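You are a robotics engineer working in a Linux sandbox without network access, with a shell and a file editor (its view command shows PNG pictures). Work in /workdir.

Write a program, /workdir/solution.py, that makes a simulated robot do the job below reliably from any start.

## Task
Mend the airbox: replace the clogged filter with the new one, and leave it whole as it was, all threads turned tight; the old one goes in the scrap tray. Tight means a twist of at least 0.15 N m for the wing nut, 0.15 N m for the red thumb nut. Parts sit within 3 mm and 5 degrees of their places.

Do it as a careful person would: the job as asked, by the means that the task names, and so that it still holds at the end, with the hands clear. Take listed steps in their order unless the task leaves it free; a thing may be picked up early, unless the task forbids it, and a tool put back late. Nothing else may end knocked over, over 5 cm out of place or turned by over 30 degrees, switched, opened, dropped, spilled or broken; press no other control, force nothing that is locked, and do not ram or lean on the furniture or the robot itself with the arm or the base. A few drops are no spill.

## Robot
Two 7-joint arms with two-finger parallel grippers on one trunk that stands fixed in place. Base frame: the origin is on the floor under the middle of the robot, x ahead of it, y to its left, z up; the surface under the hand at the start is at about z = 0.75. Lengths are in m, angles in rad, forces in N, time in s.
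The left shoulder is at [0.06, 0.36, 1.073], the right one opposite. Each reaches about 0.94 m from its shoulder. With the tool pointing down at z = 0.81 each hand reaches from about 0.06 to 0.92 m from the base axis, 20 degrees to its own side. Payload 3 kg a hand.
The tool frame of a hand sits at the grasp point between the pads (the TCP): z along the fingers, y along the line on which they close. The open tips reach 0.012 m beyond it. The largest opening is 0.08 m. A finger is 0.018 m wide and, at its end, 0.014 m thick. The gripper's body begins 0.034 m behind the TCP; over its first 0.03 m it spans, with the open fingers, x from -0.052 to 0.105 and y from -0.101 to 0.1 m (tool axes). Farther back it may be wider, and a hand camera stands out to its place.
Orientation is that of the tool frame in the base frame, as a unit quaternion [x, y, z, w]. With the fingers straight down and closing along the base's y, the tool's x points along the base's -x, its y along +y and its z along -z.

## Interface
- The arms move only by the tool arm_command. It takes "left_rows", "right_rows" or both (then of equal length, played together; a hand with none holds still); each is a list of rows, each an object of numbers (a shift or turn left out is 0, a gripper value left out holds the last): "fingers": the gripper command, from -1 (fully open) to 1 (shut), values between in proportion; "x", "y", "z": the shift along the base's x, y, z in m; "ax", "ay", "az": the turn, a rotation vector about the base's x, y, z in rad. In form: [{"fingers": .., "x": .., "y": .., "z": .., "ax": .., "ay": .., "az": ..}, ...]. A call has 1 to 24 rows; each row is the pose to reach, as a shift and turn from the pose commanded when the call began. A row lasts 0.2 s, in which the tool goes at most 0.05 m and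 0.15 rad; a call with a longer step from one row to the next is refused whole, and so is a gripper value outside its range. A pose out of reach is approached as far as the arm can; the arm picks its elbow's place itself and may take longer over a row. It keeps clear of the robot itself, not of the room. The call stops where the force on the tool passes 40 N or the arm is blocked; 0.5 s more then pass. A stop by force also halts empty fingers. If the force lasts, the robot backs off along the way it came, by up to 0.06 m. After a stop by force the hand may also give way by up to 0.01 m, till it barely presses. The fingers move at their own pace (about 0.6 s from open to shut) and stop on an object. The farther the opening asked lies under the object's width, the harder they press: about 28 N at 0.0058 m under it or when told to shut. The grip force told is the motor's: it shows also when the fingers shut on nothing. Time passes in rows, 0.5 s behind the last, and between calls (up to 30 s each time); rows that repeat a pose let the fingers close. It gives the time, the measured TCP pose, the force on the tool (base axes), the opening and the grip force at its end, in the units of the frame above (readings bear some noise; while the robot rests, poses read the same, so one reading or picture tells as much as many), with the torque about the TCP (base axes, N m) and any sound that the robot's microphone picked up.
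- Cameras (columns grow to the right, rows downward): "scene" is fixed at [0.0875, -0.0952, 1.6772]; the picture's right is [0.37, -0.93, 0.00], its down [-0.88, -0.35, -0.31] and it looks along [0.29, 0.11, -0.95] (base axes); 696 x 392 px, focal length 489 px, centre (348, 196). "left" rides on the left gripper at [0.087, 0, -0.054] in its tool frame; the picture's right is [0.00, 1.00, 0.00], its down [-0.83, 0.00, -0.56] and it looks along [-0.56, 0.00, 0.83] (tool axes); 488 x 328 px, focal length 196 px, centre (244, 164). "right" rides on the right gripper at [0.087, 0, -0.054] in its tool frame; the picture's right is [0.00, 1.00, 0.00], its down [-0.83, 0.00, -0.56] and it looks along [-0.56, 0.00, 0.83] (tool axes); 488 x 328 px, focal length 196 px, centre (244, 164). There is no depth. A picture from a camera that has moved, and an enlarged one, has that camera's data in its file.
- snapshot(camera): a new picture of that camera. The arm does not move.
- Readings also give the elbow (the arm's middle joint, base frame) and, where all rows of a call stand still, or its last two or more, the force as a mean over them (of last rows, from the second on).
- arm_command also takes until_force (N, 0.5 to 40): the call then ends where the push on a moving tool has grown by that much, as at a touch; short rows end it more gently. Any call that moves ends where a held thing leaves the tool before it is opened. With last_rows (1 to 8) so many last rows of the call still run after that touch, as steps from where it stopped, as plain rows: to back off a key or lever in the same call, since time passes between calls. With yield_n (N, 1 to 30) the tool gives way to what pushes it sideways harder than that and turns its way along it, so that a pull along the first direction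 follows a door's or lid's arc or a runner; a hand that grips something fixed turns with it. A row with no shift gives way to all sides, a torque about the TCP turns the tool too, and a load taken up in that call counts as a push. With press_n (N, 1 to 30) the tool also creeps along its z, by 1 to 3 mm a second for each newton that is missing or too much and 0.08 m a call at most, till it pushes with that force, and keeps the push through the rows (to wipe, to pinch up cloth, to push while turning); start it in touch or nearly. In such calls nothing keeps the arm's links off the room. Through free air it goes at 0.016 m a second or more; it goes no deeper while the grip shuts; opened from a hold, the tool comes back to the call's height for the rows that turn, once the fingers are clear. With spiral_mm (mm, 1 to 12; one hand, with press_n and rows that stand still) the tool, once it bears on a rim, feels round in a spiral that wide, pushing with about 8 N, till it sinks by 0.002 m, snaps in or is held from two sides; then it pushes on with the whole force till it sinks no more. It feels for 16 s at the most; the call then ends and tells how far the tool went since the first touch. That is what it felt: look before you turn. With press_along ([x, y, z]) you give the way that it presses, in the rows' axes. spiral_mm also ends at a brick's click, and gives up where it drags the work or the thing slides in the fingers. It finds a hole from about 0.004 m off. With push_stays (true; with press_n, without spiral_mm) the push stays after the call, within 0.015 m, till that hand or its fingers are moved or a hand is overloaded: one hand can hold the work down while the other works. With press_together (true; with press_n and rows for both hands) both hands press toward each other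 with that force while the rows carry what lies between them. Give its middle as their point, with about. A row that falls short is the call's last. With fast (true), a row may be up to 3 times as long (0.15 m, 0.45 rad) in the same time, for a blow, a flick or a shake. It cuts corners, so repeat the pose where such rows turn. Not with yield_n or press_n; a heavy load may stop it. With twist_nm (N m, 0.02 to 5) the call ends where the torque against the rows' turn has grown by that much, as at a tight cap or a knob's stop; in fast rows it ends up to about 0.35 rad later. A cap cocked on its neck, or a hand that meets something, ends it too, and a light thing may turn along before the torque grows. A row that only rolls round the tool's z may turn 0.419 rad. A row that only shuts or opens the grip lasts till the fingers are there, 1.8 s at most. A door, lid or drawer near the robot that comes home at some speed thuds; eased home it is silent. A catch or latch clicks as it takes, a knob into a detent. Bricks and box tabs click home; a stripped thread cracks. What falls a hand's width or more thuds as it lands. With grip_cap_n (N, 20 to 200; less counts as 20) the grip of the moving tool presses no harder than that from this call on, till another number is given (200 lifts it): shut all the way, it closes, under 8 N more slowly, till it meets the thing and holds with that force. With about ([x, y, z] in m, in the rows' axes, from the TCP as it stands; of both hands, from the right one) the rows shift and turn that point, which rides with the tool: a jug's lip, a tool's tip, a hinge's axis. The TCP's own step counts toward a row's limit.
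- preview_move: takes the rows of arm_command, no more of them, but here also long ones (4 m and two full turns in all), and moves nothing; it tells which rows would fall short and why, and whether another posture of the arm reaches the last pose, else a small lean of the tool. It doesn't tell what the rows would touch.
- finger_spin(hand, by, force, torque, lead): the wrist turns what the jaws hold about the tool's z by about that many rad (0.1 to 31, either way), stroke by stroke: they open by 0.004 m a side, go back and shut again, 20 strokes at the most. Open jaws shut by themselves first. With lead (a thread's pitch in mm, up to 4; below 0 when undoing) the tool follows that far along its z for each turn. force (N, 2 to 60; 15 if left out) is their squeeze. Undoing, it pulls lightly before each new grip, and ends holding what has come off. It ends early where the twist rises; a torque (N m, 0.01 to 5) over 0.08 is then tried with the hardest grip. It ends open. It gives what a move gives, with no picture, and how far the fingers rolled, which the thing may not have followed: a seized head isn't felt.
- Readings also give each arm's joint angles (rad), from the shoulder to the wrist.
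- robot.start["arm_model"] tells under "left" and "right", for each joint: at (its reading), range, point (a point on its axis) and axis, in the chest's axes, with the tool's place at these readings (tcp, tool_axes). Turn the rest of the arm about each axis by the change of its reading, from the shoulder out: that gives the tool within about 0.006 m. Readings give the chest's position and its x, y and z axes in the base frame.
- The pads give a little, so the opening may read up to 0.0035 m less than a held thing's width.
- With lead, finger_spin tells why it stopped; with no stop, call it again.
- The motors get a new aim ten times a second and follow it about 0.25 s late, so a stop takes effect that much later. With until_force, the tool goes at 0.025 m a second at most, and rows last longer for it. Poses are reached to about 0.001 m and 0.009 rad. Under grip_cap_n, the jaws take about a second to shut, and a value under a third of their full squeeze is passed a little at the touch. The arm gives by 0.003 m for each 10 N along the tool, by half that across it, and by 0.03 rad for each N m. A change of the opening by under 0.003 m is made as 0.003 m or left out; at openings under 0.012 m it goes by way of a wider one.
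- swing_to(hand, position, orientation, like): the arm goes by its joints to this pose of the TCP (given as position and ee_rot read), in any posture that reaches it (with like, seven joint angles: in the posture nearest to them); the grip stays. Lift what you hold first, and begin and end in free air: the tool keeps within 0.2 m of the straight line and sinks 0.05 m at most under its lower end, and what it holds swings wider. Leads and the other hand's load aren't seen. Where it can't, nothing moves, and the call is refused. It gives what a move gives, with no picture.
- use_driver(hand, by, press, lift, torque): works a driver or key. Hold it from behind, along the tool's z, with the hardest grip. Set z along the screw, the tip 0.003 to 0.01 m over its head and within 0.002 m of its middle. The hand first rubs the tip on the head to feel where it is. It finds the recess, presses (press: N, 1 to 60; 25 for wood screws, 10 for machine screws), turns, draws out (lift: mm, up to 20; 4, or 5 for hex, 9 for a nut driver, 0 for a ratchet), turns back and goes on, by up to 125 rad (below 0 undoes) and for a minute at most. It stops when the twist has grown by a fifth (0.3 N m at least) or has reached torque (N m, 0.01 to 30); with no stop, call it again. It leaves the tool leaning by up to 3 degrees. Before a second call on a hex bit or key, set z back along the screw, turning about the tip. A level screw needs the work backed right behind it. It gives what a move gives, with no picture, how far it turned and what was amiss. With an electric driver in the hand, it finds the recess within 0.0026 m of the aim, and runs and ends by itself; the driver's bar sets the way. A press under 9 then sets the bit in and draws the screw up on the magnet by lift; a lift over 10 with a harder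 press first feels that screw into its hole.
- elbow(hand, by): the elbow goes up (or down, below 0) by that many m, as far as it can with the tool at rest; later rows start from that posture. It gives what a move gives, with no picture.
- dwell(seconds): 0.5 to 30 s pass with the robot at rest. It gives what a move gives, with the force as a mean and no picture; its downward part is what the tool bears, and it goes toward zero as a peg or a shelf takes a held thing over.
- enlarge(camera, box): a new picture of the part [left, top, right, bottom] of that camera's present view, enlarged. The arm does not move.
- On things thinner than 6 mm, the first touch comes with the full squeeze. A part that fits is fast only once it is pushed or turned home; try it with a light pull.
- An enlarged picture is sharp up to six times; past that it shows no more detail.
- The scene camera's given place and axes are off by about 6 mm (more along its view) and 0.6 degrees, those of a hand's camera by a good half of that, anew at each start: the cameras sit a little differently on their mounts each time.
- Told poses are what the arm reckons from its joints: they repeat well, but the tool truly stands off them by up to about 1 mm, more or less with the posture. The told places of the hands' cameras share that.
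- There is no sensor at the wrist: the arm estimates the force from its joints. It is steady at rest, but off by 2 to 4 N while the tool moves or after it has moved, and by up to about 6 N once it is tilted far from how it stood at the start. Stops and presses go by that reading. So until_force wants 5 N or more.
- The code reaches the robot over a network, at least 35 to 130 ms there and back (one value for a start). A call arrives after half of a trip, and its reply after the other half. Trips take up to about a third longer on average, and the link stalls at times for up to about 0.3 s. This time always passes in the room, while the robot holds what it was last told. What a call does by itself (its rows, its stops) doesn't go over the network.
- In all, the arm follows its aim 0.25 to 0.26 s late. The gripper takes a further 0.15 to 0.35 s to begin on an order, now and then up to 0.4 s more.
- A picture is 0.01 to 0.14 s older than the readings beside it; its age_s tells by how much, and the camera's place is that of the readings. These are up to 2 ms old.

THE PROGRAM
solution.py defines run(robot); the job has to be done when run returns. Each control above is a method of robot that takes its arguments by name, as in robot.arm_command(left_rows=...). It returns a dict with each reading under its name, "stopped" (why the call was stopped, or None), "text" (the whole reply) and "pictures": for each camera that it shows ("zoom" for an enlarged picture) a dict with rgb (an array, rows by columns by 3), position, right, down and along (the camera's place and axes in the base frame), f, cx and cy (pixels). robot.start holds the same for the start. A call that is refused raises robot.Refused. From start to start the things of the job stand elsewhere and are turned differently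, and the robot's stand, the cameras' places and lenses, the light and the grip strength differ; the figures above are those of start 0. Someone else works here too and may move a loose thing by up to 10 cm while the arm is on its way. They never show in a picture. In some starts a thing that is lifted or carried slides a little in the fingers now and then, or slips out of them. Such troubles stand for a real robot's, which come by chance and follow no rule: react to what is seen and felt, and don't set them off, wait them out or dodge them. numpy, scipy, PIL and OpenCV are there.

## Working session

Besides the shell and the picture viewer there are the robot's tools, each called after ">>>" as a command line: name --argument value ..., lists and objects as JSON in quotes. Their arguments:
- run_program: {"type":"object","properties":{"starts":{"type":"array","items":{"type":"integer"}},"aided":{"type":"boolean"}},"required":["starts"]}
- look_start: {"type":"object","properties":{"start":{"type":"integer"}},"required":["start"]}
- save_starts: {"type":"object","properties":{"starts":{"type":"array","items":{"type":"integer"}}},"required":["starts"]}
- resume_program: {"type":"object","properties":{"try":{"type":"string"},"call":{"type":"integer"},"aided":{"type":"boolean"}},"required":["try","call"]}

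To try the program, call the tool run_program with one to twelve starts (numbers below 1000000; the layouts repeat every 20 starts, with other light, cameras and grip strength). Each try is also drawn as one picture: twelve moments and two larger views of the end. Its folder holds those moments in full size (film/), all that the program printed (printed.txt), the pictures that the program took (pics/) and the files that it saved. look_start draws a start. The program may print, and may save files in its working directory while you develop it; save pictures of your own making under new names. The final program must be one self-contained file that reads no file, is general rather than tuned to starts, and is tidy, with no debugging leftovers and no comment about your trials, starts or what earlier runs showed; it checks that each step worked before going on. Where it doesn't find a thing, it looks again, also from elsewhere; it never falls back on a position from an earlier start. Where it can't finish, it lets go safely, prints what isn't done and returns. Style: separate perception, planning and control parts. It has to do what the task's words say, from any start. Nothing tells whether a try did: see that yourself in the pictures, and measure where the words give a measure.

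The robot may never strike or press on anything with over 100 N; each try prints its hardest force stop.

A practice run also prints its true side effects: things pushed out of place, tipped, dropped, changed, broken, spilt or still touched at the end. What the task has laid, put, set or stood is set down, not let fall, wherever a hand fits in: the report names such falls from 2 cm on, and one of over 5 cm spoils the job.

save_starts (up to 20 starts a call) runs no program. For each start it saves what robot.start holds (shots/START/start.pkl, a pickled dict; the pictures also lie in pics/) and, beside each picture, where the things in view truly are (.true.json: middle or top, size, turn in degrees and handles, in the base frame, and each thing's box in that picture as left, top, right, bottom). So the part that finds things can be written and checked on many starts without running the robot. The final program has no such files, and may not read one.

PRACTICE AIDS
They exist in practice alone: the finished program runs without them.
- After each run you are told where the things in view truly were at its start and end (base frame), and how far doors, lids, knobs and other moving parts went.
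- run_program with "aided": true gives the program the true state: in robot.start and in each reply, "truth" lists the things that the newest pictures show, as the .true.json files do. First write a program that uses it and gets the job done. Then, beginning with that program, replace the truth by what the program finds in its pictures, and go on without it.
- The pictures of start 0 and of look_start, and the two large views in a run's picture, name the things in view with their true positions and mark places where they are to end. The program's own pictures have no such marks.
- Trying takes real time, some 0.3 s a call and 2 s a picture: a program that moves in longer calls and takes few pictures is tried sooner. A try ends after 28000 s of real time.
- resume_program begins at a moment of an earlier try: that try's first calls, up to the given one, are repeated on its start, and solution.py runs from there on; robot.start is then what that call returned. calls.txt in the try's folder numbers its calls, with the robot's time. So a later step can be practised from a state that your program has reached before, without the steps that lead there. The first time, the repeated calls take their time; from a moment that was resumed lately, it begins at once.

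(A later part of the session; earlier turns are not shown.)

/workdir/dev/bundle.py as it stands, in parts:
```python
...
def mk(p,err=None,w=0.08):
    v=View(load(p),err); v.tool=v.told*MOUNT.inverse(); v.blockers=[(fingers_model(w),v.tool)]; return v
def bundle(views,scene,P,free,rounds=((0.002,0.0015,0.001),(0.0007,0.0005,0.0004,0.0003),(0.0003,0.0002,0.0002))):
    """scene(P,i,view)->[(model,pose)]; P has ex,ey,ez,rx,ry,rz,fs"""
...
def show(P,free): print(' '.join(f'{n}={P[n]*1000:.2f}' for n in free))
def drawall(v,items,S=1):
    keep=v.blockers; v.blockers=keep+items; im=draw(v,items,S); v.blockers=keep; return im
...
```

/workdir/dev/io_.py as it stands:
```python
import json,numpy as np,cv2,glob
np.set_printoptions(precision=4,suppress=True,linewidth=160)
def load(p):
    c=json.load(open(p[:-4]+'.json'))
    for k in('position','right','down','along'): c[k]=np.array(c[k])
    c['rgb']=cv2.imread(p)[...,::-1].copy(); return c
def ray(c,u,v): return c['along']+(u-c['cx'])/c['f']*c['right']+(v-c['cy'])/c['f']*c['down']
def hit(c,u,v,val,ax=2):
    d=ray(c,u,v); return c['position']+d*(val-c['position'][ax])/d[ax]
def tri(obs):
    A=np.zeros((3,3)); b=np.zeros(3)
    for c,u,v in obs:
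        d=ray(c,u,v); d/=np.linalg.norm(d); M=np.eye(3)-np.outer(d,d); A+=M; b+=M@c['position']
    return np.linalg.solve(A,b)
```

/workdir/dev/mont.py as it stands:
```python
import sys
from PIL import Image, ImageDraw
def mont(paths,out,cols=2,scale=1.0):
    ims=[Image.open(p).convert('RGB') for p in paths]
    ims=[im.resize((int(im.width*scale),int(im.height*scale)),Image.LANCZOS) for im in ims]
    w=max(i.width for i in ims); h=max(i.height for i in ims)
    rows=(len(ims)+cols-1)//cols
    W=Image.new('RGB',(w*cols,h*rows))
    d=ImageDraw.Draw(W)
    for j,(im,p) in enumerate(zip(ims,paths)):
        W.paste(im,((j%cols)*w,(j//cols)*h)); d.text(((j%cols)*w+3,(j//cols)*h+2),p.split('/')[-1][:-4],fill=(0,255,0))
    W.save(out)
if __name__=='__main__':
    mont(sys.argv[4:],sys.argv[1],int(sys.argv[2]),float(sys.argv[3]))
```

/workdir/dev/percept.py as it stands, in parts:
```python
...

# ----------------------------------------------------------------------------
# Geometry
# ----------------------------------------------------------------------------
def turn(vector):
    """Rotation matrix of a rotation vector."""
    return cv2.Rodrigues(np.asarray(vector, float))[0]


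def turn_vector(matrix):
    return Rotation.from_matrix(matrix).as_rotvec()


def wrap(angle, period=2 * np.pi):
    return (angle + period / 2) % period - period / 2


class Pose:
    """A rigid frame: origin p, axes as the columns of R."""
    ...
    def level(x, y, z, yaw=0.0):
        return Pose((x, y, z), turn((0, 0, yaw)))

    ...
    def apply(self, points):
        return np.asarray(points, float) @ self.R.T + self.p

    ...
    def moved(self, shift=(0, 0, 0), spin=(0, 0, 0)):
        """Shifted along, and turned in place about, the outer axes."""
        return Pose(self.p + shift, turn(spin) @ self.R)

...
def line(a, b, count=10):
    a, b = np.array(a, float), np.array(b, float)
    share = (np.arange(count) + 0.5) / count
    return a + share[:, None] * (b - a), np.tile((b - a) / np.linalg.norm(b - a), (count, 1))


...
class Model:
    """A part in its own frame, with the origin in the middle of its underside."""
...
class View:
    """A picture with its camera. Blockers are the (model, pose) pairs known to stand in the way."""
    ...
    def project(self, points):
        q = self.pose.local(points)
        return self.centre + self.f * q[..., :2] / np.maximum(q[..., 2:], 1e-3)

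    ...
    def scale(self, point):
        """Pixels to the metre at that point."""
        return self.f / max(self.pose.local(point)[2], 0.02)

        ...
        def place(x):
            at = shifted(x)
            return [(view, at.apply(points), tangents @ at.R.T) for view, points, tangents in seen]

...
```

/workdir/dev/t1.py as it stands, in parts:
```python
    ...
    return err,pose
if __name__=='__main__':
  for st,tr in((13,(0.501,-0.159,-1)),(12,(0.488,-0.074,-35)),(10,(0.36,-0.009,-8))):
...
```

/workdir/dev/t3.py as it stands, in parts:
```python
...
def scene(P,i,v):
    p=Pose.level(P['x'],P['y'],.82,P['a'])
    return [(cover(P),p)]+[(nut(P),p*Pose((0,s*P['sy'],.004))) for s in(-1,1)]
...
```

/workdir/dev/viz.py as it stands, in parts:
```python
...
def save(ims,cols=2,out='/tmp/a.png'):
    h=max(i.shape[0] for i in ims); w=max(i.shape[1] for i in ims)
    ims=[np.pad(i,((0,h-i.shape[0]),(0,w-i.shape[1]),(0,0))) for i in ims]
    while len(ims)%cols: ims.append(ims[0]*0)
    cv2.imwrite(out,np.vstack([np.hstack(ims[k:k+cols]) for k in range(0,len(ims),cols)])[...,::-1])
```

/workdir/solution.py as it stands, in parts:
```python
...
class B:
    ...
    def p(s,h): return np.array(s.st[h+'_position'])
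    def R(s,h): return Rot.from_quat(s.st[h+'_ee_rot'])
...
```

View /tmp/a.png

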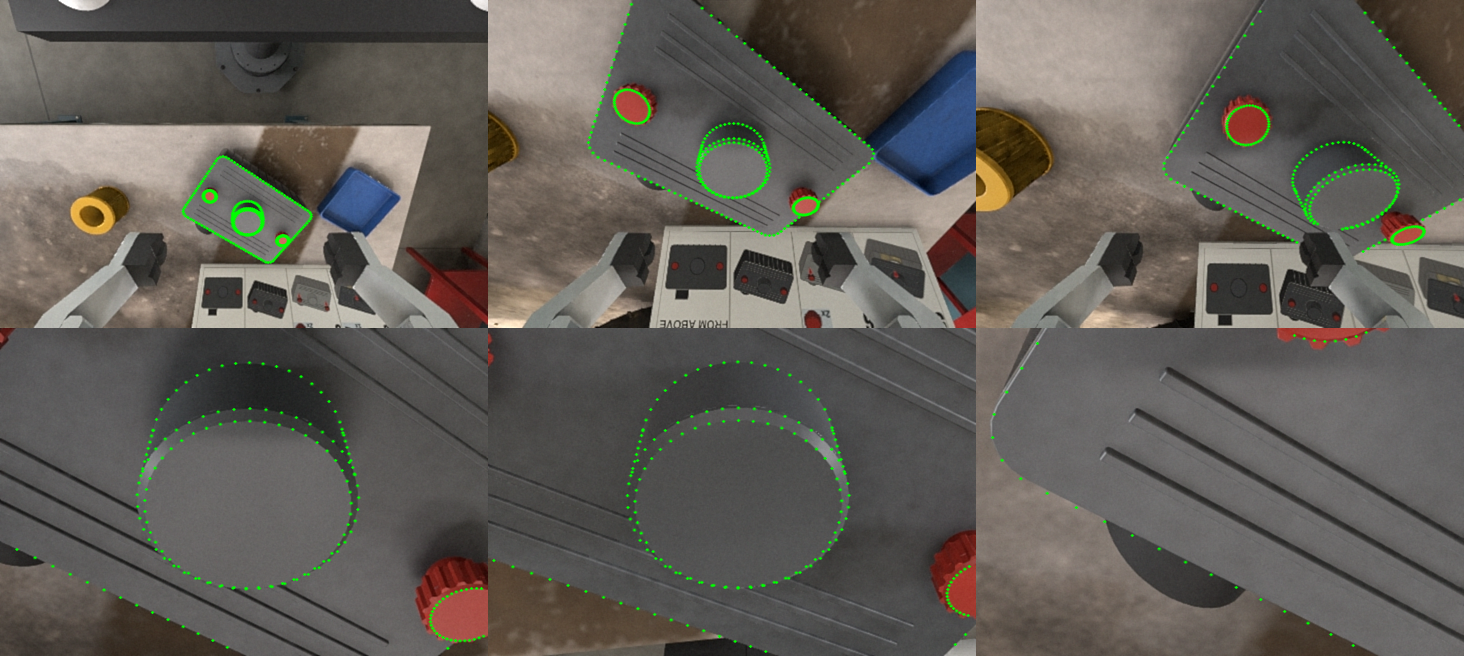

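```bash
cd /workdir; python3 - <<'E'
import pickle,json,numpy as np
np.set_printoptions(precision=2,suppress=True,linewidth=160)
for i in range(20):
    s=pickle.load(open(f'shots/{i}/start.pkl','rb'))
    T={}
    for c in('scene','left','right'):
        for t in json.load(open(f'shots/{i}/pics/000_{c}.true.json'))['things']:
            if 'centre' in t: T[t['name']]=t
    f=lambda n:(np.array(T[n]['centre'][:2]),int(T[n]['yaw'])) if n in T else None
    print(i,np.array(s['left_position']),np.array(s['right_position']),'box',*f('housing cover'),'leaf',*f('airbox leaflet'),T['airbox leaflet']['size'],'tray',*(f('scrap tray') or[]),'new',*(f('new filter') or[]))
E
```

```text
0 [0.51 0.16 1.02] [ 0.49 -0.27  1.03] box [ 0.36 -0.07] -103 leaf [ 0.65 -0.07] -96 [0.42, 0.193, 0.265] tray [0.35 0.14] -95 new [ 0.35 -0.28] -87
1 [0.5  0.12 1.08] [ 0.55 -0.23  1.09] box [ 0.38 -0.06] -104 leaf [0.66 0.05] -86 [0.42, 0.193, 0.265] tray [0.41 0.19] -81 new [ 0.39 -0.29] -45
2 [0.54 0.11 1.08] [ 0.53 -0.3   1.07] box [ 0.46 -0.1 ] -83 leaf [ 0.75 -0.09] -83 [0.42, 0.193, 0.265] tray [0.42 0.15] -64 new [ 0.51 -0.42] -100
3 [0.5  0.33 1.03] [ 0.51 -0.12  1.03] box [0.35 0.05] -92 leaf [0.6  0.13] -83 [0.42, 0.193, 0.265] tray [0.38 0.3 ] -100 new [ 0.42 -0.17] 11
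4 [0.55 0.3  1.06] [ 0.51 -0.17  1.11] box [0.52 0.  ] -102 leaf [ 0.82 -0.07] -85 [0.42, 0.193, 0.265] tray [0.54 0.23] -123 new [ 0.56 -0.27] 127
5 [0.53 0.16 1.07] [ 0.49 -0.23  1.05] box [ 0.47 -0.03] -93 leaf [0.7 0.1] -93 [0.42, 0.193, 0.265] tray [0.5  0.16] -84 new [ 0.57 -0.24] -133
6 [0.64 0.17 1.03] [ 0.48 -0.24  1.04] box [ 0.34 -0.08] -100 leaf [ 0.61 -0.14] -93 [0.42, 0.193, 0.265] tray [0.39 0.17] -86 new [ 0.35 -0.28] -106
7 [0.55 0.3  1.05] [ 0.57 -0.19  1.12] box [ 0.43 -0.01] -70 leaf [0.69 0.12] -92 [0.42, 0.193, 0.265] tray [0.47 0.26] -92 new [ 0.38 -0.25] 170
8 [0.41 0.06 1.09] [ 0.51 -0.34  1.09] box [ 0.49 -0.12] -100 leaf [ 0.78 -0.19] -87 [0.42, 0.193, 0.265] tray [0.48 0.14] -76 new [ 0.57 -0.35] -44
9 [0.54 0.29 1.11] [ 0.48 -0.23  1.03] box [ 0.38 -0.02] -104 leaf [ 0.67 -0.07] -102 [0.42, 0.193, 0.265] tray [0.36 0.26] -86 new [ 0.37 -0.31] 11
10 [0.54 0.24 1.04] [ 0.51 -0.21  1.06] box [ 0.36 -0.01] -98 leaf [ 0.62 -0.03] -91 [0.42, 0.193, 0.265] tray [0.43 0.31] -99 new [ 0.39 -0.2 ] 155
11 [0.6  0.31 1.01] [ 0.56 -0.13  1.09] box [0.47 0.05] -90 leaf [0.78 0.01] -102 [0.42, 0.193, 0.265] tray [0.45 0.28] -106 new [ 0.55 -0.2 ] -144
12 [0.65 0.2  1.12] [ 0.59 -0.29  1.05] box [ 0.49 -0.07] -125 leaf [0.77 0.02] -90 [0.42, 0.193, 0.265] tray [0.5  0.17] -121 new [ 0.5  -0.38] 117
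13 [0.64 0.11 1.06] [ 0.46 -0.45  1.09] box [ 0.5  -0.16] -91 leaf [ 0.8  -0.19] -88 [0.42, 0.193, 0.265] tray [0.48 0.08] -84 new [ 0.56 -0.42] 129
14 [0.41 0.06 1.09] [ 0.54 -0.38  1.06] box [ 0.44 -0.12] -76 leaf [ 0.69 -0.08] -87 [0.42, 0.193, 0.265] tray [0.41 0.14] -101 new [ 0.36 -0.35] 61
15 [0.59 0.12 1.11] [ 0.55 -0.37  1.1 ] box [ 0.51 -0.1 ] -102 leaf [ 0.82 -0.09] -105 [0.42, 0.193, 0.265] tray [0.52 0.11] -109 new [ 0.59 -0.4 ] -149
16 [0.6  0.23 1.1 ] [ 0.52 -0.19  1.03] box [ 0.48 -0.04] -93 leaf [ 0.71 -0.06] -94 [0.42, 0.193, 0.265] tray [0.49 0.18] -99 new [ 0.45 -0.28] 117
17 [0.53 0.29 1.12] [ 0.67 -0.18  1.09] box [0.39 0.02] -94 leaf [0.66 0.02] -100 [0.42, 0.193, 0.265] tray [0.31 0.21] -89 new [ 0.43 -0.25] -159
18 [0.47 0.27 1.06] [ 0.5  -0.21  1.03] box [ 0.45 -0.  ] -93 leaf [ 0.72 -0.01] -94 [0.42, 0.193, 0.265] tray [0.5  0.28] -105 new [ 0.45 -0.27] 42Traceback (most recent call last):
  File "<stdin>", line 10, in <module>
TypeError: Value after * must be an iterable, not NoneType
```

```bash
cd /workdir; mkdir -p src; python3 - <<'E'
s=open('dev/percept.py').read()
a=s.index('# ----------------------------------------------------------------------------\n# Part models')
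b=s.index('# ----------------------------------------------------------------------------\n# Perception')
open('src/1_geometry.py','w').write(s[:a])
open('src/2_models.py','w').write(s[a:b])
open('src/3_perception.py','w').write(s[b:])
E
cat >> src/1_geometry.py <<'E'
DOWN = np.diag([-1.0, 1.0, -1.0])
UP = np.array([0.0, 0.0, 1.0])


def hand_pose(position, yaw, lean=(0, 0, 0)):
    """Fingers down, rolled to the yaw, then leaned by a rotation vector in the base axes."""
    return Pose(position, turn(lean) @ turn((0, 0, yaw)) @ DOWN)


E
cat > src/5_control.py <<'E'
# ----------------------------------------------------------------------------
# Control
# ----------------------------------------------------------------------------

FULL_OPENING = 0.08
ROLL_ROW = 0.4


def finger_command(opening):
    return float(np.clip(1 - 2 * opening / FULL_OPENING, -1, 1))


class Arm:
    """One arm, with its last readings and the pose that it is commanded to (aim, aim_yaw)."""

    def __init__(self, robot, side):
        self.robot, self.side = robot, side
        self.read(robot.start)
        self.aim, self.aim_yaw = self.pose, self.yaw

    def read(self, reply):
        def value(name):
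            return np.array(reply[f"{self.side}_{name}"], float)

        self.pose = Pose(value("position"), Rotation.from_quat(value("ee_rot")).as_matrix())
        self.force, self.twist = value("contact_force"), value("moment")[2]
        self.opening, self.squeeze = float(value("grip_width")), float(value("grip_force"))
        self.stopped = reply.get("stopped")
        q = value("joint angles")
        rough = (q[0] + q[2] - q[6]) * (1 if self.side == "right" else -1)
        self.yaw = rough + wrap(self.pose.yaw - rough)
        self.wrist = q[6]

    def command(self, rows, goal, goal_yaw, **options):
        """Play the rows. True if they ran to their end."""
        self.read(self.robot.arm_command(**{f"{self.side}_rows": rows}, **options))
        self.aim, self.aim_yaw = goal, goal_yaw
        if self.stopped or "press_n" in options or np.linalg.norm(self.pose.p - goal.p) > 0.006:
            self.aim, self.aim_yaw = self.pose, self.yaw
        return not self.stopped

    def move(self, position, yaw=None, lean=(0, 0, 0), opening=None, step=0.035, **options):
        """Go in a straight line, in rows of at most step metres. True if nothing stopped the hand."""
        yaw = self.aim_yaw if yaw is None else yaw
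        start, start_yaw = self.aim, self.aim_yaw
        start_lean = turn_vector(start.R @ hand_pose(start.p, start_yaw).R.T)
        shift, leaning = np.asarray(position, float) - start.p, np.asarray(lean, float) - start_lean
        count = int(max(1, np.ceil(np.linalg.norm(shift) / step),
                        np.ceil((abs(yaw - start_yaw) + np.linalg.norm(leaning)) / 0.14)))
        for first in range(0, count, 20):
            rows = []
            for k in range(first + 1, min(first + 20, count) + 1):
                row_yaw = start_yaw + (yaw - start_yaw) * k / count
                pose = hand_pose(start.p + shift * k / count, row_yaw, start_lean + leaning * k / count)
                values = np.r_[pose.p - self.aim.p, turn_vector(pose.R @ self.aim.R.T)]
                rows.append(dict(zip(("x", "y", "z", "ax", "ay", "az"), values.tolist())))
            if opening is not None:
                rows[0]["fingers"] = finger_command(opening)
            if not self.command(rows, pose, row_yaw, **options):
                return False
        return True

    def roll(self, yaw):
        """Roll the upright hand in place."""
        angle = yaw - self.aim_yaw
        count = int(np.ceil(abs(angle) / ROLL_ROW))
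        rows = [{"az": angle * (k + 1) / count} for k in range(count)]
        return not rows or self.command(rows, self.aim.moved(spin=(0, 0, angle)), yaw)

    def grip(self, opening, **options):
        self.command([{"fingers": finger_command(opening)}], self.aim, self.aim_yaw, **options)


E
cat > dev/e.py <<'E'
def run(robot):
    r=Arm(robot,'right'); l=Arm(robot,'left')
    l.move((*l.aim.p[:2],1.15)); l.move((0.32,0.58,1.15),0)
    r.move((*r.aim.p[:2],1.12))
    T={}
    for y in (-0.2,0.03):
        r.move((0.42,y,1.10),0,(0,0.3,0))
        s=robot.snapshot(camera='right')
        for t in s['truth']:
            if 'centre' in t: T[t['name']]=t
    robot.snapshot(camera='scene')
    c=np.array(T['housing cover']['centre'][:2]); a=np.radians(T['housing cover']['yaw']+90)
    box=Pose.level(*c,0.82,a)
    def look():
        v=View(robot.snapshot(camera='right')['pictures']['right'])
        u=v.project(box.apply((0,0,0.02))); h=0.045*v.scale(box.p); w=h*488/328
        u=np.clip(u,(w,h),(488-w,328-h))
        robot.enlarge(camera='right',box=[int(u[0]-w),int(u[1]-h),int(u[0]+w),int(u[1]+h)])
    r.move((*c,1.0),a); look()
    r.move((*c,0.91),a); look()
    for d in (np.pi,np.pi/2): r.roll(a+d); look()
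    r.roll(a)
    for s in(1,-1): r.move(box.apply((0,s*0.08,0.07)),a,opening=0.04); look()
    print(r.pose.p-r.aim.p)
E
cat src/1* src/2* src/3* src/5* dev/e.py > solution.py; python3 -c "import solution"
```

```text
(no output)
```

>>> run_program --starts '[0,1,2,3,4,5,6,7,8,9]' --aided true

```text
start 0: the program ran to its end; ended at 20 s after 27 calls; force stops 0; side effects: none; picture: runs/011_start0/film.png
truly, at the start (base frame, m): air filter housing middle [0.377, -0.069, 0.795], turned -103.0 degrees; new filter middle [0.349, -0.277, 0.779], turned -87.0 degrees; housing cover middle [0.364, -0.065, 0.836], turned -103.0 degrees; red thumb nut middle [0.382, 0.012, 0.833], turned -103.0 degrees; red thumb nut middle [0.345, -0.143, 0.833], turned -103.0 degrees; scrap tray top [0.348, 0.138, 0.754], turned -95.0 degrees; scrap tray middle [0.348, 0.138, 0.765], turned -95.0 degrees; airbox leaflet middle [0.647, -0.074, 0.883], turned -96.0 degrees
truly, at the end (base frame, m): air filter housing middle [0.377, -0.069, 0.795], turned -103.0 degrees; new filter middle [0.349, -0.277, 0.779], turned -87.0 degrees; housing cover middle [0.364, -0.065, 0.836], turned -103.0 degrees; red thumb nut middle [0.382, 0.012, 0.833], turned -103.0 degrees; red thumb nut middle [0.345, -0.143, 0.833], turned -103.0 degrees; scrap tray top [0.348, 0.138, 0.754], turned -95.0 degrees; airbox leaflet middle [0.647, -0.074, 0.883], turned -96.0 degrees; scrap tray middle [0.348, 0.138, 0.765], turned -95.0 degrees
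[-0.00040392 -0.00015039 -0.0004    ]

start 1: the program ran to its end; ended at 22 s after 27 calls; force stops 0; side effects: none; picture: runs/011_start1/film.png
truly, at the start (base frame, m): air filter housing middle [0.394, -0.065, 0.795], turned -104.0 degrees; new filter middle [0.385, -0.295, 0.779], turned -45.0 degrees; housing cover middle [0.38, -0.062, 0.836], turned -104.0 degrees; red thumb nut middle [0.4, 0.016, 0.833], turned -104.0 degrees; red thumb nut middle [0.361, -0.14, 0.833], turned -104.0 degrees; scrap tray top [0.413, 0.193, 0.754], turned -81.0 degrees; airbox leaflet middle [0.656, 0.054, 0.883], turned -86.0 degrees; scrap tray middle [0.413, 0.193, 0.765], turned -81.0 degrees
truly, at the end (base frame, m): air filter housing middle [0.394, -0.065, 0.795], turned -104.0 degrees; new filter middle [0.385, -0.295, 0.779], turned -45.0 degrees; housing cover middle [0.38, -0.062, 0.836], turned -104.0 degrees; red thumb nut middle [0.4, 0.016, 0.833], turned -104.0 degrees; red thumb nut middle [0.361, -0.14, 0.833], turned -104.0 degrees; scrap tray top [0.413, 0.193, 0.754], turned -81.0 degrees; airbox leaflet middle [0.656, 0.054, 0.883], turned -86.0 degrees; scrap tray middle [0.413, 0.193, 0.765], turned -81.0 degrees
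[-4.46248352e-04  1.23658102e-04  1.11022302e-16]

start 2: the program ran to its end; ended at 21 s after 27 calls; force stops 0; side effects: none; picture: runs/011_start2/film.png
truly, at the start (base frame, m): air filter housing middle [0.469, -0.102, 0.795], turned -83.0 degrees; new filter middle [0.507, -0.424, 0.779], turned -100.0 degrees; housing cover middle [0.455, -0.103, 0.836], turned -83.0 degrees; red thumb nut middle [0.445, -0.024, 0.833], turned -83.0 degrees; red thumb nut middle [0.464, -0.183, 0.833], turned -83.0 degrees; scrap tray top [0.423, 0.146, 0.754], turned -64.0 degrees; scrap tray middle [0.423, 0.146, 0.765], turned -64.0 degrees; airbox leaflet middle [0.746, -0.085, 0.883], turned -83.0 degrees
truly, at the end (base frame, m): air filter housing middle [0.469, -0.102, 0.795], turned -83.0 degrees; new filter middle [0.507, -0.424, 0.779], turned -100.0 degrees; housing cover middle [0.455, -0.103, 0.836], turned -83.0 degrees; red thumb nut middle [0.445, -0.024, 0.833], turned -83.0 degrees; red thumb nut middle [0.464, -0.183, 0.833], turned -83.0 degrees; scrap tray top [0.423, 0.146, 0.754], turned -64.0 degrees; airbox leaflet middle [0.746, -0.085, 0.883], turned -83.0 degrees; scrap tray middle [0.423, 0.146, 0.765], turned -64.0 degrees
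[-0.00014955 -0.00039631 -0.0003    ]

start 3: the program ran to its end; ended at 19 s after 27 calls; force stops 0; side effects: none; picture: runs/011_start3/film.png
truly, at the start (base frame, m): air filter housing middle [0.369, 0.045, 0.795], turned -92.0 degrees; new filter middle [0.424, -0.173, 0.779], turned 11.0 degrees; housing cover middle [0.355, 0.046, 0.836], turned -92.0 degrees; red thumb nut middle [0.358, 0.126, 0.833], turned -92.0 degrees; red thumb nut middle [0.352, -0.034, 0.833], turned -92.0 degrees; scrap tray top [0.381, 0.297, 0.754], turned -100.0 degrees; airbox leaflet middle [0.6, 0.126, 0.883], turned -83.0 degrees; scrap tray middle [0.381, 0.297, 0.765], turned -100.0 degrees
truly, at the end (base frame, m): air filter housing middle [0.369, 0.045, 0.795], turned -92.0 degrees; new filter middle [0.424, -0.173, 0.779], turned 11.0 degrees; housing cover middle [0.355, 0.046, 0.836], turned -92.0 degrees; red thumb nut middle [0.358, 0.126, 0.833], turned -92.0 degrees; red thumb nut middle [0.352, -0.034, 0.833], turned -92.0 degrees; airbox leaflet middle [0.6, 0.126, 0.883], turned -83.0 degrees; scrap tray middle [0.381, 0.297, 0.765], turned -100.0 degrees
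[-4.08040264e-04 -6.48733838e-04  1.11022302e-16]

start 4: the program ran to its end; ended at 21 s after 27 calls; force stops 0; side effects: none; picture: runs/011_start4/film.png
truly, at the start (base frame, m): air filter housing middle [0.531, 0.0, 0.795], turned -102.0 degrees; new filter middle [0.561, -0.269, 0.779], turned 127.0 degrees; housing cover middle [0.517, 0.003, 0.836], turned -102.0 degrees; red thumb nut middle [0.534, 0.081, 0.833], turned -102.0 degrees; red thumb nut middle [0.5, -0.075, 0.833], turned -102.0 degrees; scrap tray top [0.535, 0.227, 0.754], turned -123.0 degrees; scrap tray middle [0.535, 0.227, 0.765], turned -123.0 degrees; airbox leaflet middle [0.816, -0.068, 0.883], turned -85.0 degrees
truly, at the end (base frame, m): air filter housing middle [0.531, 0.0, 0.795], turned -102.0 degrees; new filter middle [0.561, -0.269, 0.779], turned 127.0 degrees; housing cover middle [0.517, 0.003, 0.836], turned -102.0 degrees; red thumb nut middle [0.534, 0.081, 0.833], turned -102.0 degrees; red thumb nut middle [0.5, -0.075, 0.833], turned -102.0 degrees; scrap tray top [0.535, 0.227, 0.754], turned -123.0 degrees; airbox leaflet middle [0.816, -0.068, 0.883], turned -85.0 degrees; scrap tray middle [0.535, 0.227, 0.765], turned -123.0 degrees
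[-4.67064735e-04  5.18080587e-05 -4.00000000e-04]

start 5: the program ran to its end; ended at 21 s after 27 calls; force stops 0; side effects: none; picture: runs/011_start5/film.png
truly, at the start (base frame, m): air filter housing middle [0.486, -0.03, 0.795], turned -93.0 degrees; new filter middle [0.572, -0.237, 0.779], turned -133.0 degrees; housing cover middle [0.472, -0.03, 0.836], turned -93.0 degrees; red thumb nut middle [0.476, 0.05, 0.833], turned -93.0 degrees; red thumb nut middle [0.468, -0.11, 0.833], turned -93.0 degrees; scrap tray top [0.502, 0.164, 0.754], turned -84.0 degrees; airbox leaflet middle [0.701, 0.099, 0.883], turned -93.0 degrees; scrap tray middle [0.502, 0.164, 0.765], turned -84.0 degrees
truly, at the end (base frame, m): air filter housing middle [0.486, -0.03, 0.795], turned -93.0 degrees; new filter middle [0.572, -0.237, 0.779], turned -133.0 degrees; housing cover middle [0.472, -0.03, 0.836], turned -93.0 degrees; red thumb nut middle [0.476, 0.05, 0.833], turned -93.0 degrees; red thumb nut middle [0.468, -0.11, 0.833], turned -93.0 degrees; scrap tray top [0.502, 0.164, 0.754], turned -84.0 degrees; scrap tray middle [0.502, 0.164, 0.765], turned -84.0 degrees; airbox leaflet middle [0.701, 0.099, 0.883], turned -93.0 degrees
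[-7.13123501e-04 -8.09637220e-04  1.11022302e-16]

start 6: the program ran to its end; ended at 23 s after 27 calls; force stops 0; side effects: none; picture: runs/011_start6/film.png
truly, at the start (base frame, m): air filter housing middle [0.358, -0.081, 0.795], turned -100.0 degrees; new filter middle [0.355, -0.277, 0.779], turned -106.0 degrees; housing cover middle [0.344, -0.078, 0.836], turned -100.0 degrees; red thumb nut middle [0.359, 0.0, 0.833], turned -100.0 degrees; red thumb nut middle [0.33, -0.157, 0.833], turned -100.0 degrees; scrap tray top [0.391, 0.166, 0.754], turned -86.0 degrees; airbox leaflet middle [0.608, -0.136, 0.883], turned -93.0 degrees; scrap tray middle [0.391, 0.166, 0.765], turned -86.0 degrees
truly, at the end (base frame, m): air filter housing middle [0.358, -0.081, 0.795], turned -100.0 degrees; new filter middle [0.355, -0.277, 0.779], turned -106.0 degrees; housing cover middle [0.344, -0.078, 0.836], turned -100.0 degrees; red thumb nut middle [0.359, 0.0, 0.833], turned -100.0 degrees; red thumb nut middle [0.33, -0.157, 0.833], turned -100.0 degrees; airbox leaflet middle [0.608, -0.136, 0.883], turned -93.0 degrees; scrap tray middle [0.391, 0.166, 0.765], turned -86.0 degrees
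[ 9.18542134e-05 -2.15379759e-04 -3.00000000e-04]

start 7: the program ran to its end; ended at 20 s after 27 calls; force stops 0; side effects: none; picture: runs/011_start7/film.png
truly, at the start (base frame, m): air filter housing middle [0.445, -0.007, 0.795], turned -70.0 degrees; new filter middle [0.383, -0.252, 0.779], turned 170.0 degrees; housing cover middle [0.431, -0.012, 0.836], turned -70.0 degrees; red thumb nut middle [0.405, 0.064, 0.833], turned -70.0 degrees; red thumb nut middle [0.458, -0.087, 0.833], turned -70.0 degrees; scrap tray top [0.474, 0.258, 0.754], turned -92.0 degrees; scrap tray middle [0.474, 0.258, 0.765], turned -92.0 degrees; airbox leaflet middle [0.689, 0.117, 0.883], turned -92.0 degrees
truly, at the end (base frame, m): air filter housing middle [0.445, -0.007, 0.795], turned -70.0 degrees; new filter middle [0.383, -0.252, 0.779], turned 170.0 degrees; housing cover middle [0.431, -0.012, 0.836], turned -70.0 degrees; red thumb nut middle [0.405, 0.064, 0.833], turned -70.0 degrees; red thumb nut middle [0.458, -0.087, 0.833], turned -70.0 degrees; scrap tray top [0.474, 0.258, 0.754], turned -92.0 degrees; airbox leaflet middle [0.689, 0.117, 0.883], turned -92.0 degrees; scrap tray middle [0.474, 0.258, 0.765], turned -92.0 degrees
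[ 3.83885339e-05 -7.24590337e-04 -4.00000000e-04]

start 8: the program ran to its end; ended at 24 s after 27 calls; force stops 0; side effects: none; picture: runs/011_start8/film.png
truly, at the start (base frame, m): air filter housing middle [0.501, -0.119, 0.795], turned -100.0 degrees; new filter middle [0.567, -0.348, 0.779], turned -44.0 degrees; housing cover middle [0.487, -0.117, 0.836], turned -100.0 degrees; red thumb nut middle [0.501, -0.038, 0.833], turned -100.0 degrees; red thumb nut middle [0.474, -0.195, 0.833], turned -100.0 degrees; scrap tray top [0.48, 0.136, 0.754], turned -76.0 degrees; scrap tray middle [0.48, 0.136, 0.765], turned -76.0 degrees; airbox leaflet middle [0.78, -0.191, 0.883], turned -87.0 degrees
truly, at the end (base frame, m): air filter housing middle [0.501, -0.119, 0.795], turned -100.0 degrees; new filter middle [0.567, -0.348, 0.779], turned -44.0 degrees; housing cover middle [0.487, -0.117, 0.836], turned -100.0 degrees; red thumb nut middle [0.501, -0.038, 0.833], turned -100.0 degrees; red thumb nut middle [0.474, -0.195, 0.833], turned -100.0 degrees; scrap tray top [0.48, 0.136, 0.754], turned -76.0 degrees; airbox leaflet middle [0.78, -0.191, 0.883], turned -87.0 degrees; scrap tray middle [0.48, 0.136, 0.765], turned -76.0 degrees
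[-8.14578665e-06 -3.15379759e-04  6.00000000e-04]

start 9: the program ran to its end; ended at 19 s after 27 calls; force stops 0; side effects: none; picture: runs/011_start9/film.png
truly, at the start (base frame, m): air filter housing middle [0.394, -0.027, 0.795], turned -104.0 degrees; new filter middle [0.366, -0.311, 0.779], turned 11.0 degrees; housing cover middle [0.38, -0.024, 0.836], turned -104.0 degrees; red thumb nut middle [0.399, 0.054, 0.833], turned -104.0 degrees; red thumb nut middle [0.361, -0.101, 0.833], turned -104.0 degrees; scrap tray top [0.364, 0.261, 0.754], turned -86.0 degrees; airbox leaflet middle [0.667, -0.066, 0.883], turned -102.0 degrees; scrap tray middle [0.364, 0.261, 0.765], turned -86.0 degrees
truly, at the end (base frame, m): air filter housing middle [0.394, -0.027, 0.795], turned -104.0 degrees; new filter middle [0.366, -0.311, 0.779], turned 11.0 degrees; housing cover middle [0.38, -0.024, 0.836], turned -104.0 degrees; red thumb nut middle [0.399, 0.054, 0.833], turned -104.0 degrees; red thumb nut middle [0.361, -0.101, 0.833], turned -104.0 degrees; scrap tray top [0.364, 0.261, 0.754], turned -86.0 degrees; airbox leaflet middle [0.667, -0.066, 0.883], turned -102.0 degrees; scrap tray middle [0.364, 0.261, 0.765], turned -86.0 degrees
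[1.53751648e-04 2.36581021e-05 8.00000000e-04]
```

```bash
cd /workdir; ls runs/011_start0/pics/ | tr '\n' ' '; L=""; for s in 0 3 4 5 6 8; do L="$L $(ls runs/011_start$s/pics/*right.png | sed -n 2,3p)"; done; python3 dev/mont.py /tmp/a.png 4 0.8 $L
```

```text
000_left.json 000_left.png 000_right.json 000_right.png 000_scene.json 000_scene.png 006_right.json 006_right.png 008_right.json 008_right.png 009_scene.json 009_scene.png 011_right.json 011_right.png 012_zoom.json 012_zoom.png 014_right.json 014_right.png 015_zoom.json 015_zoom.png 018_right.json 018_right.png 019_zoom.json 019_zoom.png 021_right.json 021_right.png 022_zoom.json 022_zoom.png 025_right.json 025_right.png 026_zoom.json 026_zoom.png 029_right.json 029_right.png 030_zoom.json 030_zoom.png 
```

View /tmp/a.png

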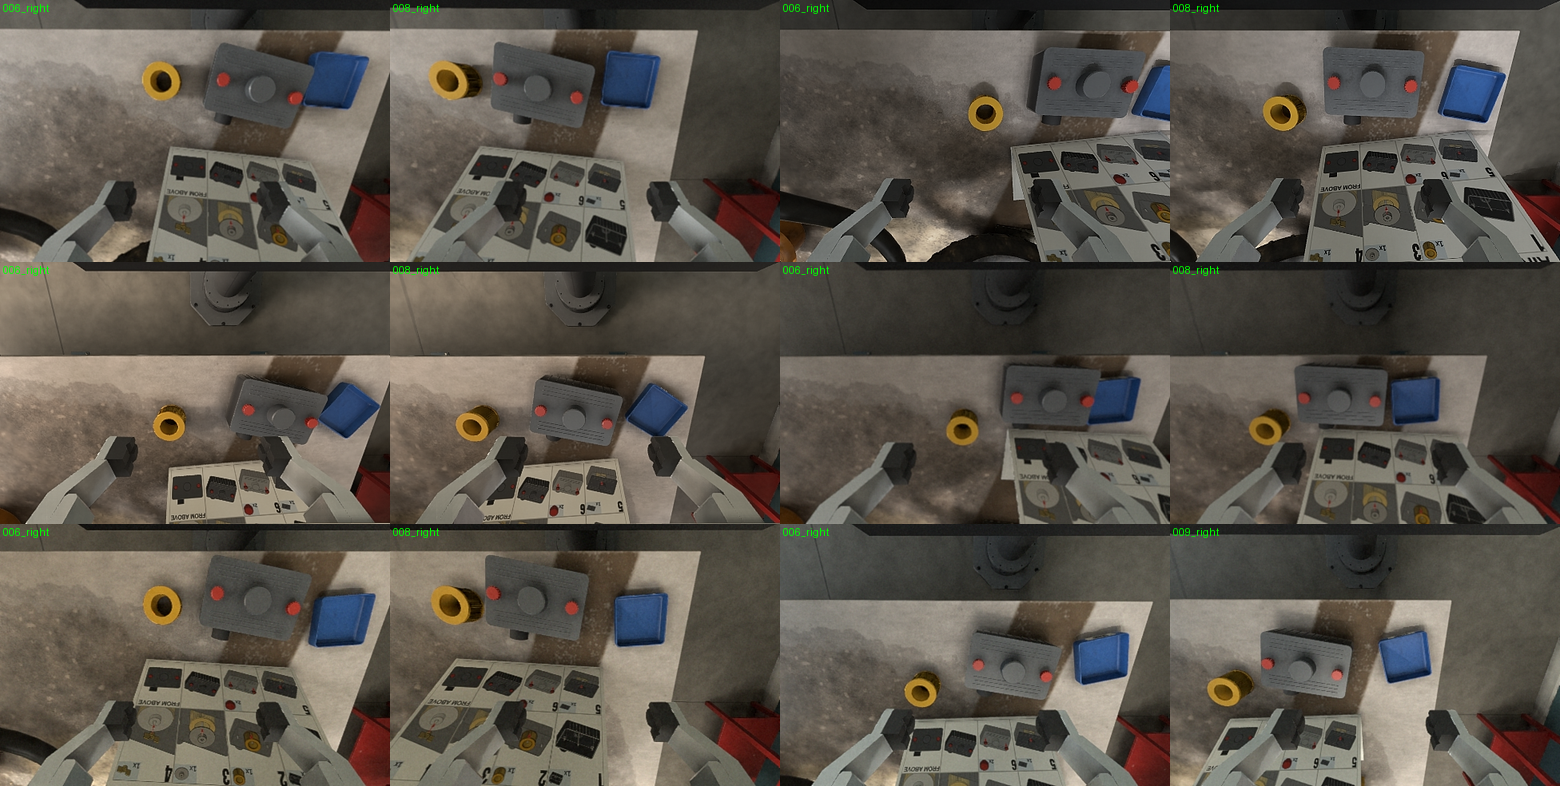

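```bash
cd /workdir; cat > dev/t4.py <<'E'
from bundle import *
import json
def truth(f):
    return json.load(open(f[:-4]+'.true.json'))['things']
def T0(st):
    T={}
    for c in('scene','left','right'):
        for t in json.load(open(f'shots/{st%20}/pics/000_{c}.true.json'))['things']:
            if 'centre' in t: T[t['name']]=t
    return T
def leaf(P):
    a=np.array([P['fx'],0,0]); b=np.array([P['tx'],0,.265]); w=np.array([0,.21,0])
    return Model([],[line(a-w,a+w,40),line(b-w,b+w,40),line(a-w,b-w,30),line(a+w,b+w,30)],.265,.2)
if __name__=='__main__':
  ims=[]
  for st in (0,3,4):
    T=T0(st)['airbox leaflet']
    V=[mk(f) for f in sorted(glob.glob(f'runs/011_start{st}/pics/*right.png'))[1:3]]
    S=View(load(glob.glob(f'runs/011_start{st}/pics/*scene.png')[0].replace('000','009') ))
    P=dict(ex=0,ey=0,ez=0,rx=0,ry=0,rz=0,x=T['centre'][0],y=T['centre'][1],a=np.radians(T['yaw']+90),fx=-.0965,tx=0.0)
    sc=lambda P,i,v:[(leaf(P),Pose.level(P['x'],P['y'],.75,P['a']))]
    free=['fx','tx','y']
    P=bundle(V,sc,P,free,((.01,.008,.006,.004),(.003,.002,.002)));show(P,free)
    ims+=[drawall(v,sc(P,0,v)) for v in V+[S]]
  save(ims,3)
E
python3 dev/t4.py
```

```text
fx=-93.41 tx=43.50 y=-74.88
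fx=-94.25 tx=7.36 y=125.82
fx=-90.02 tx=-15.39 y=-66.13
```

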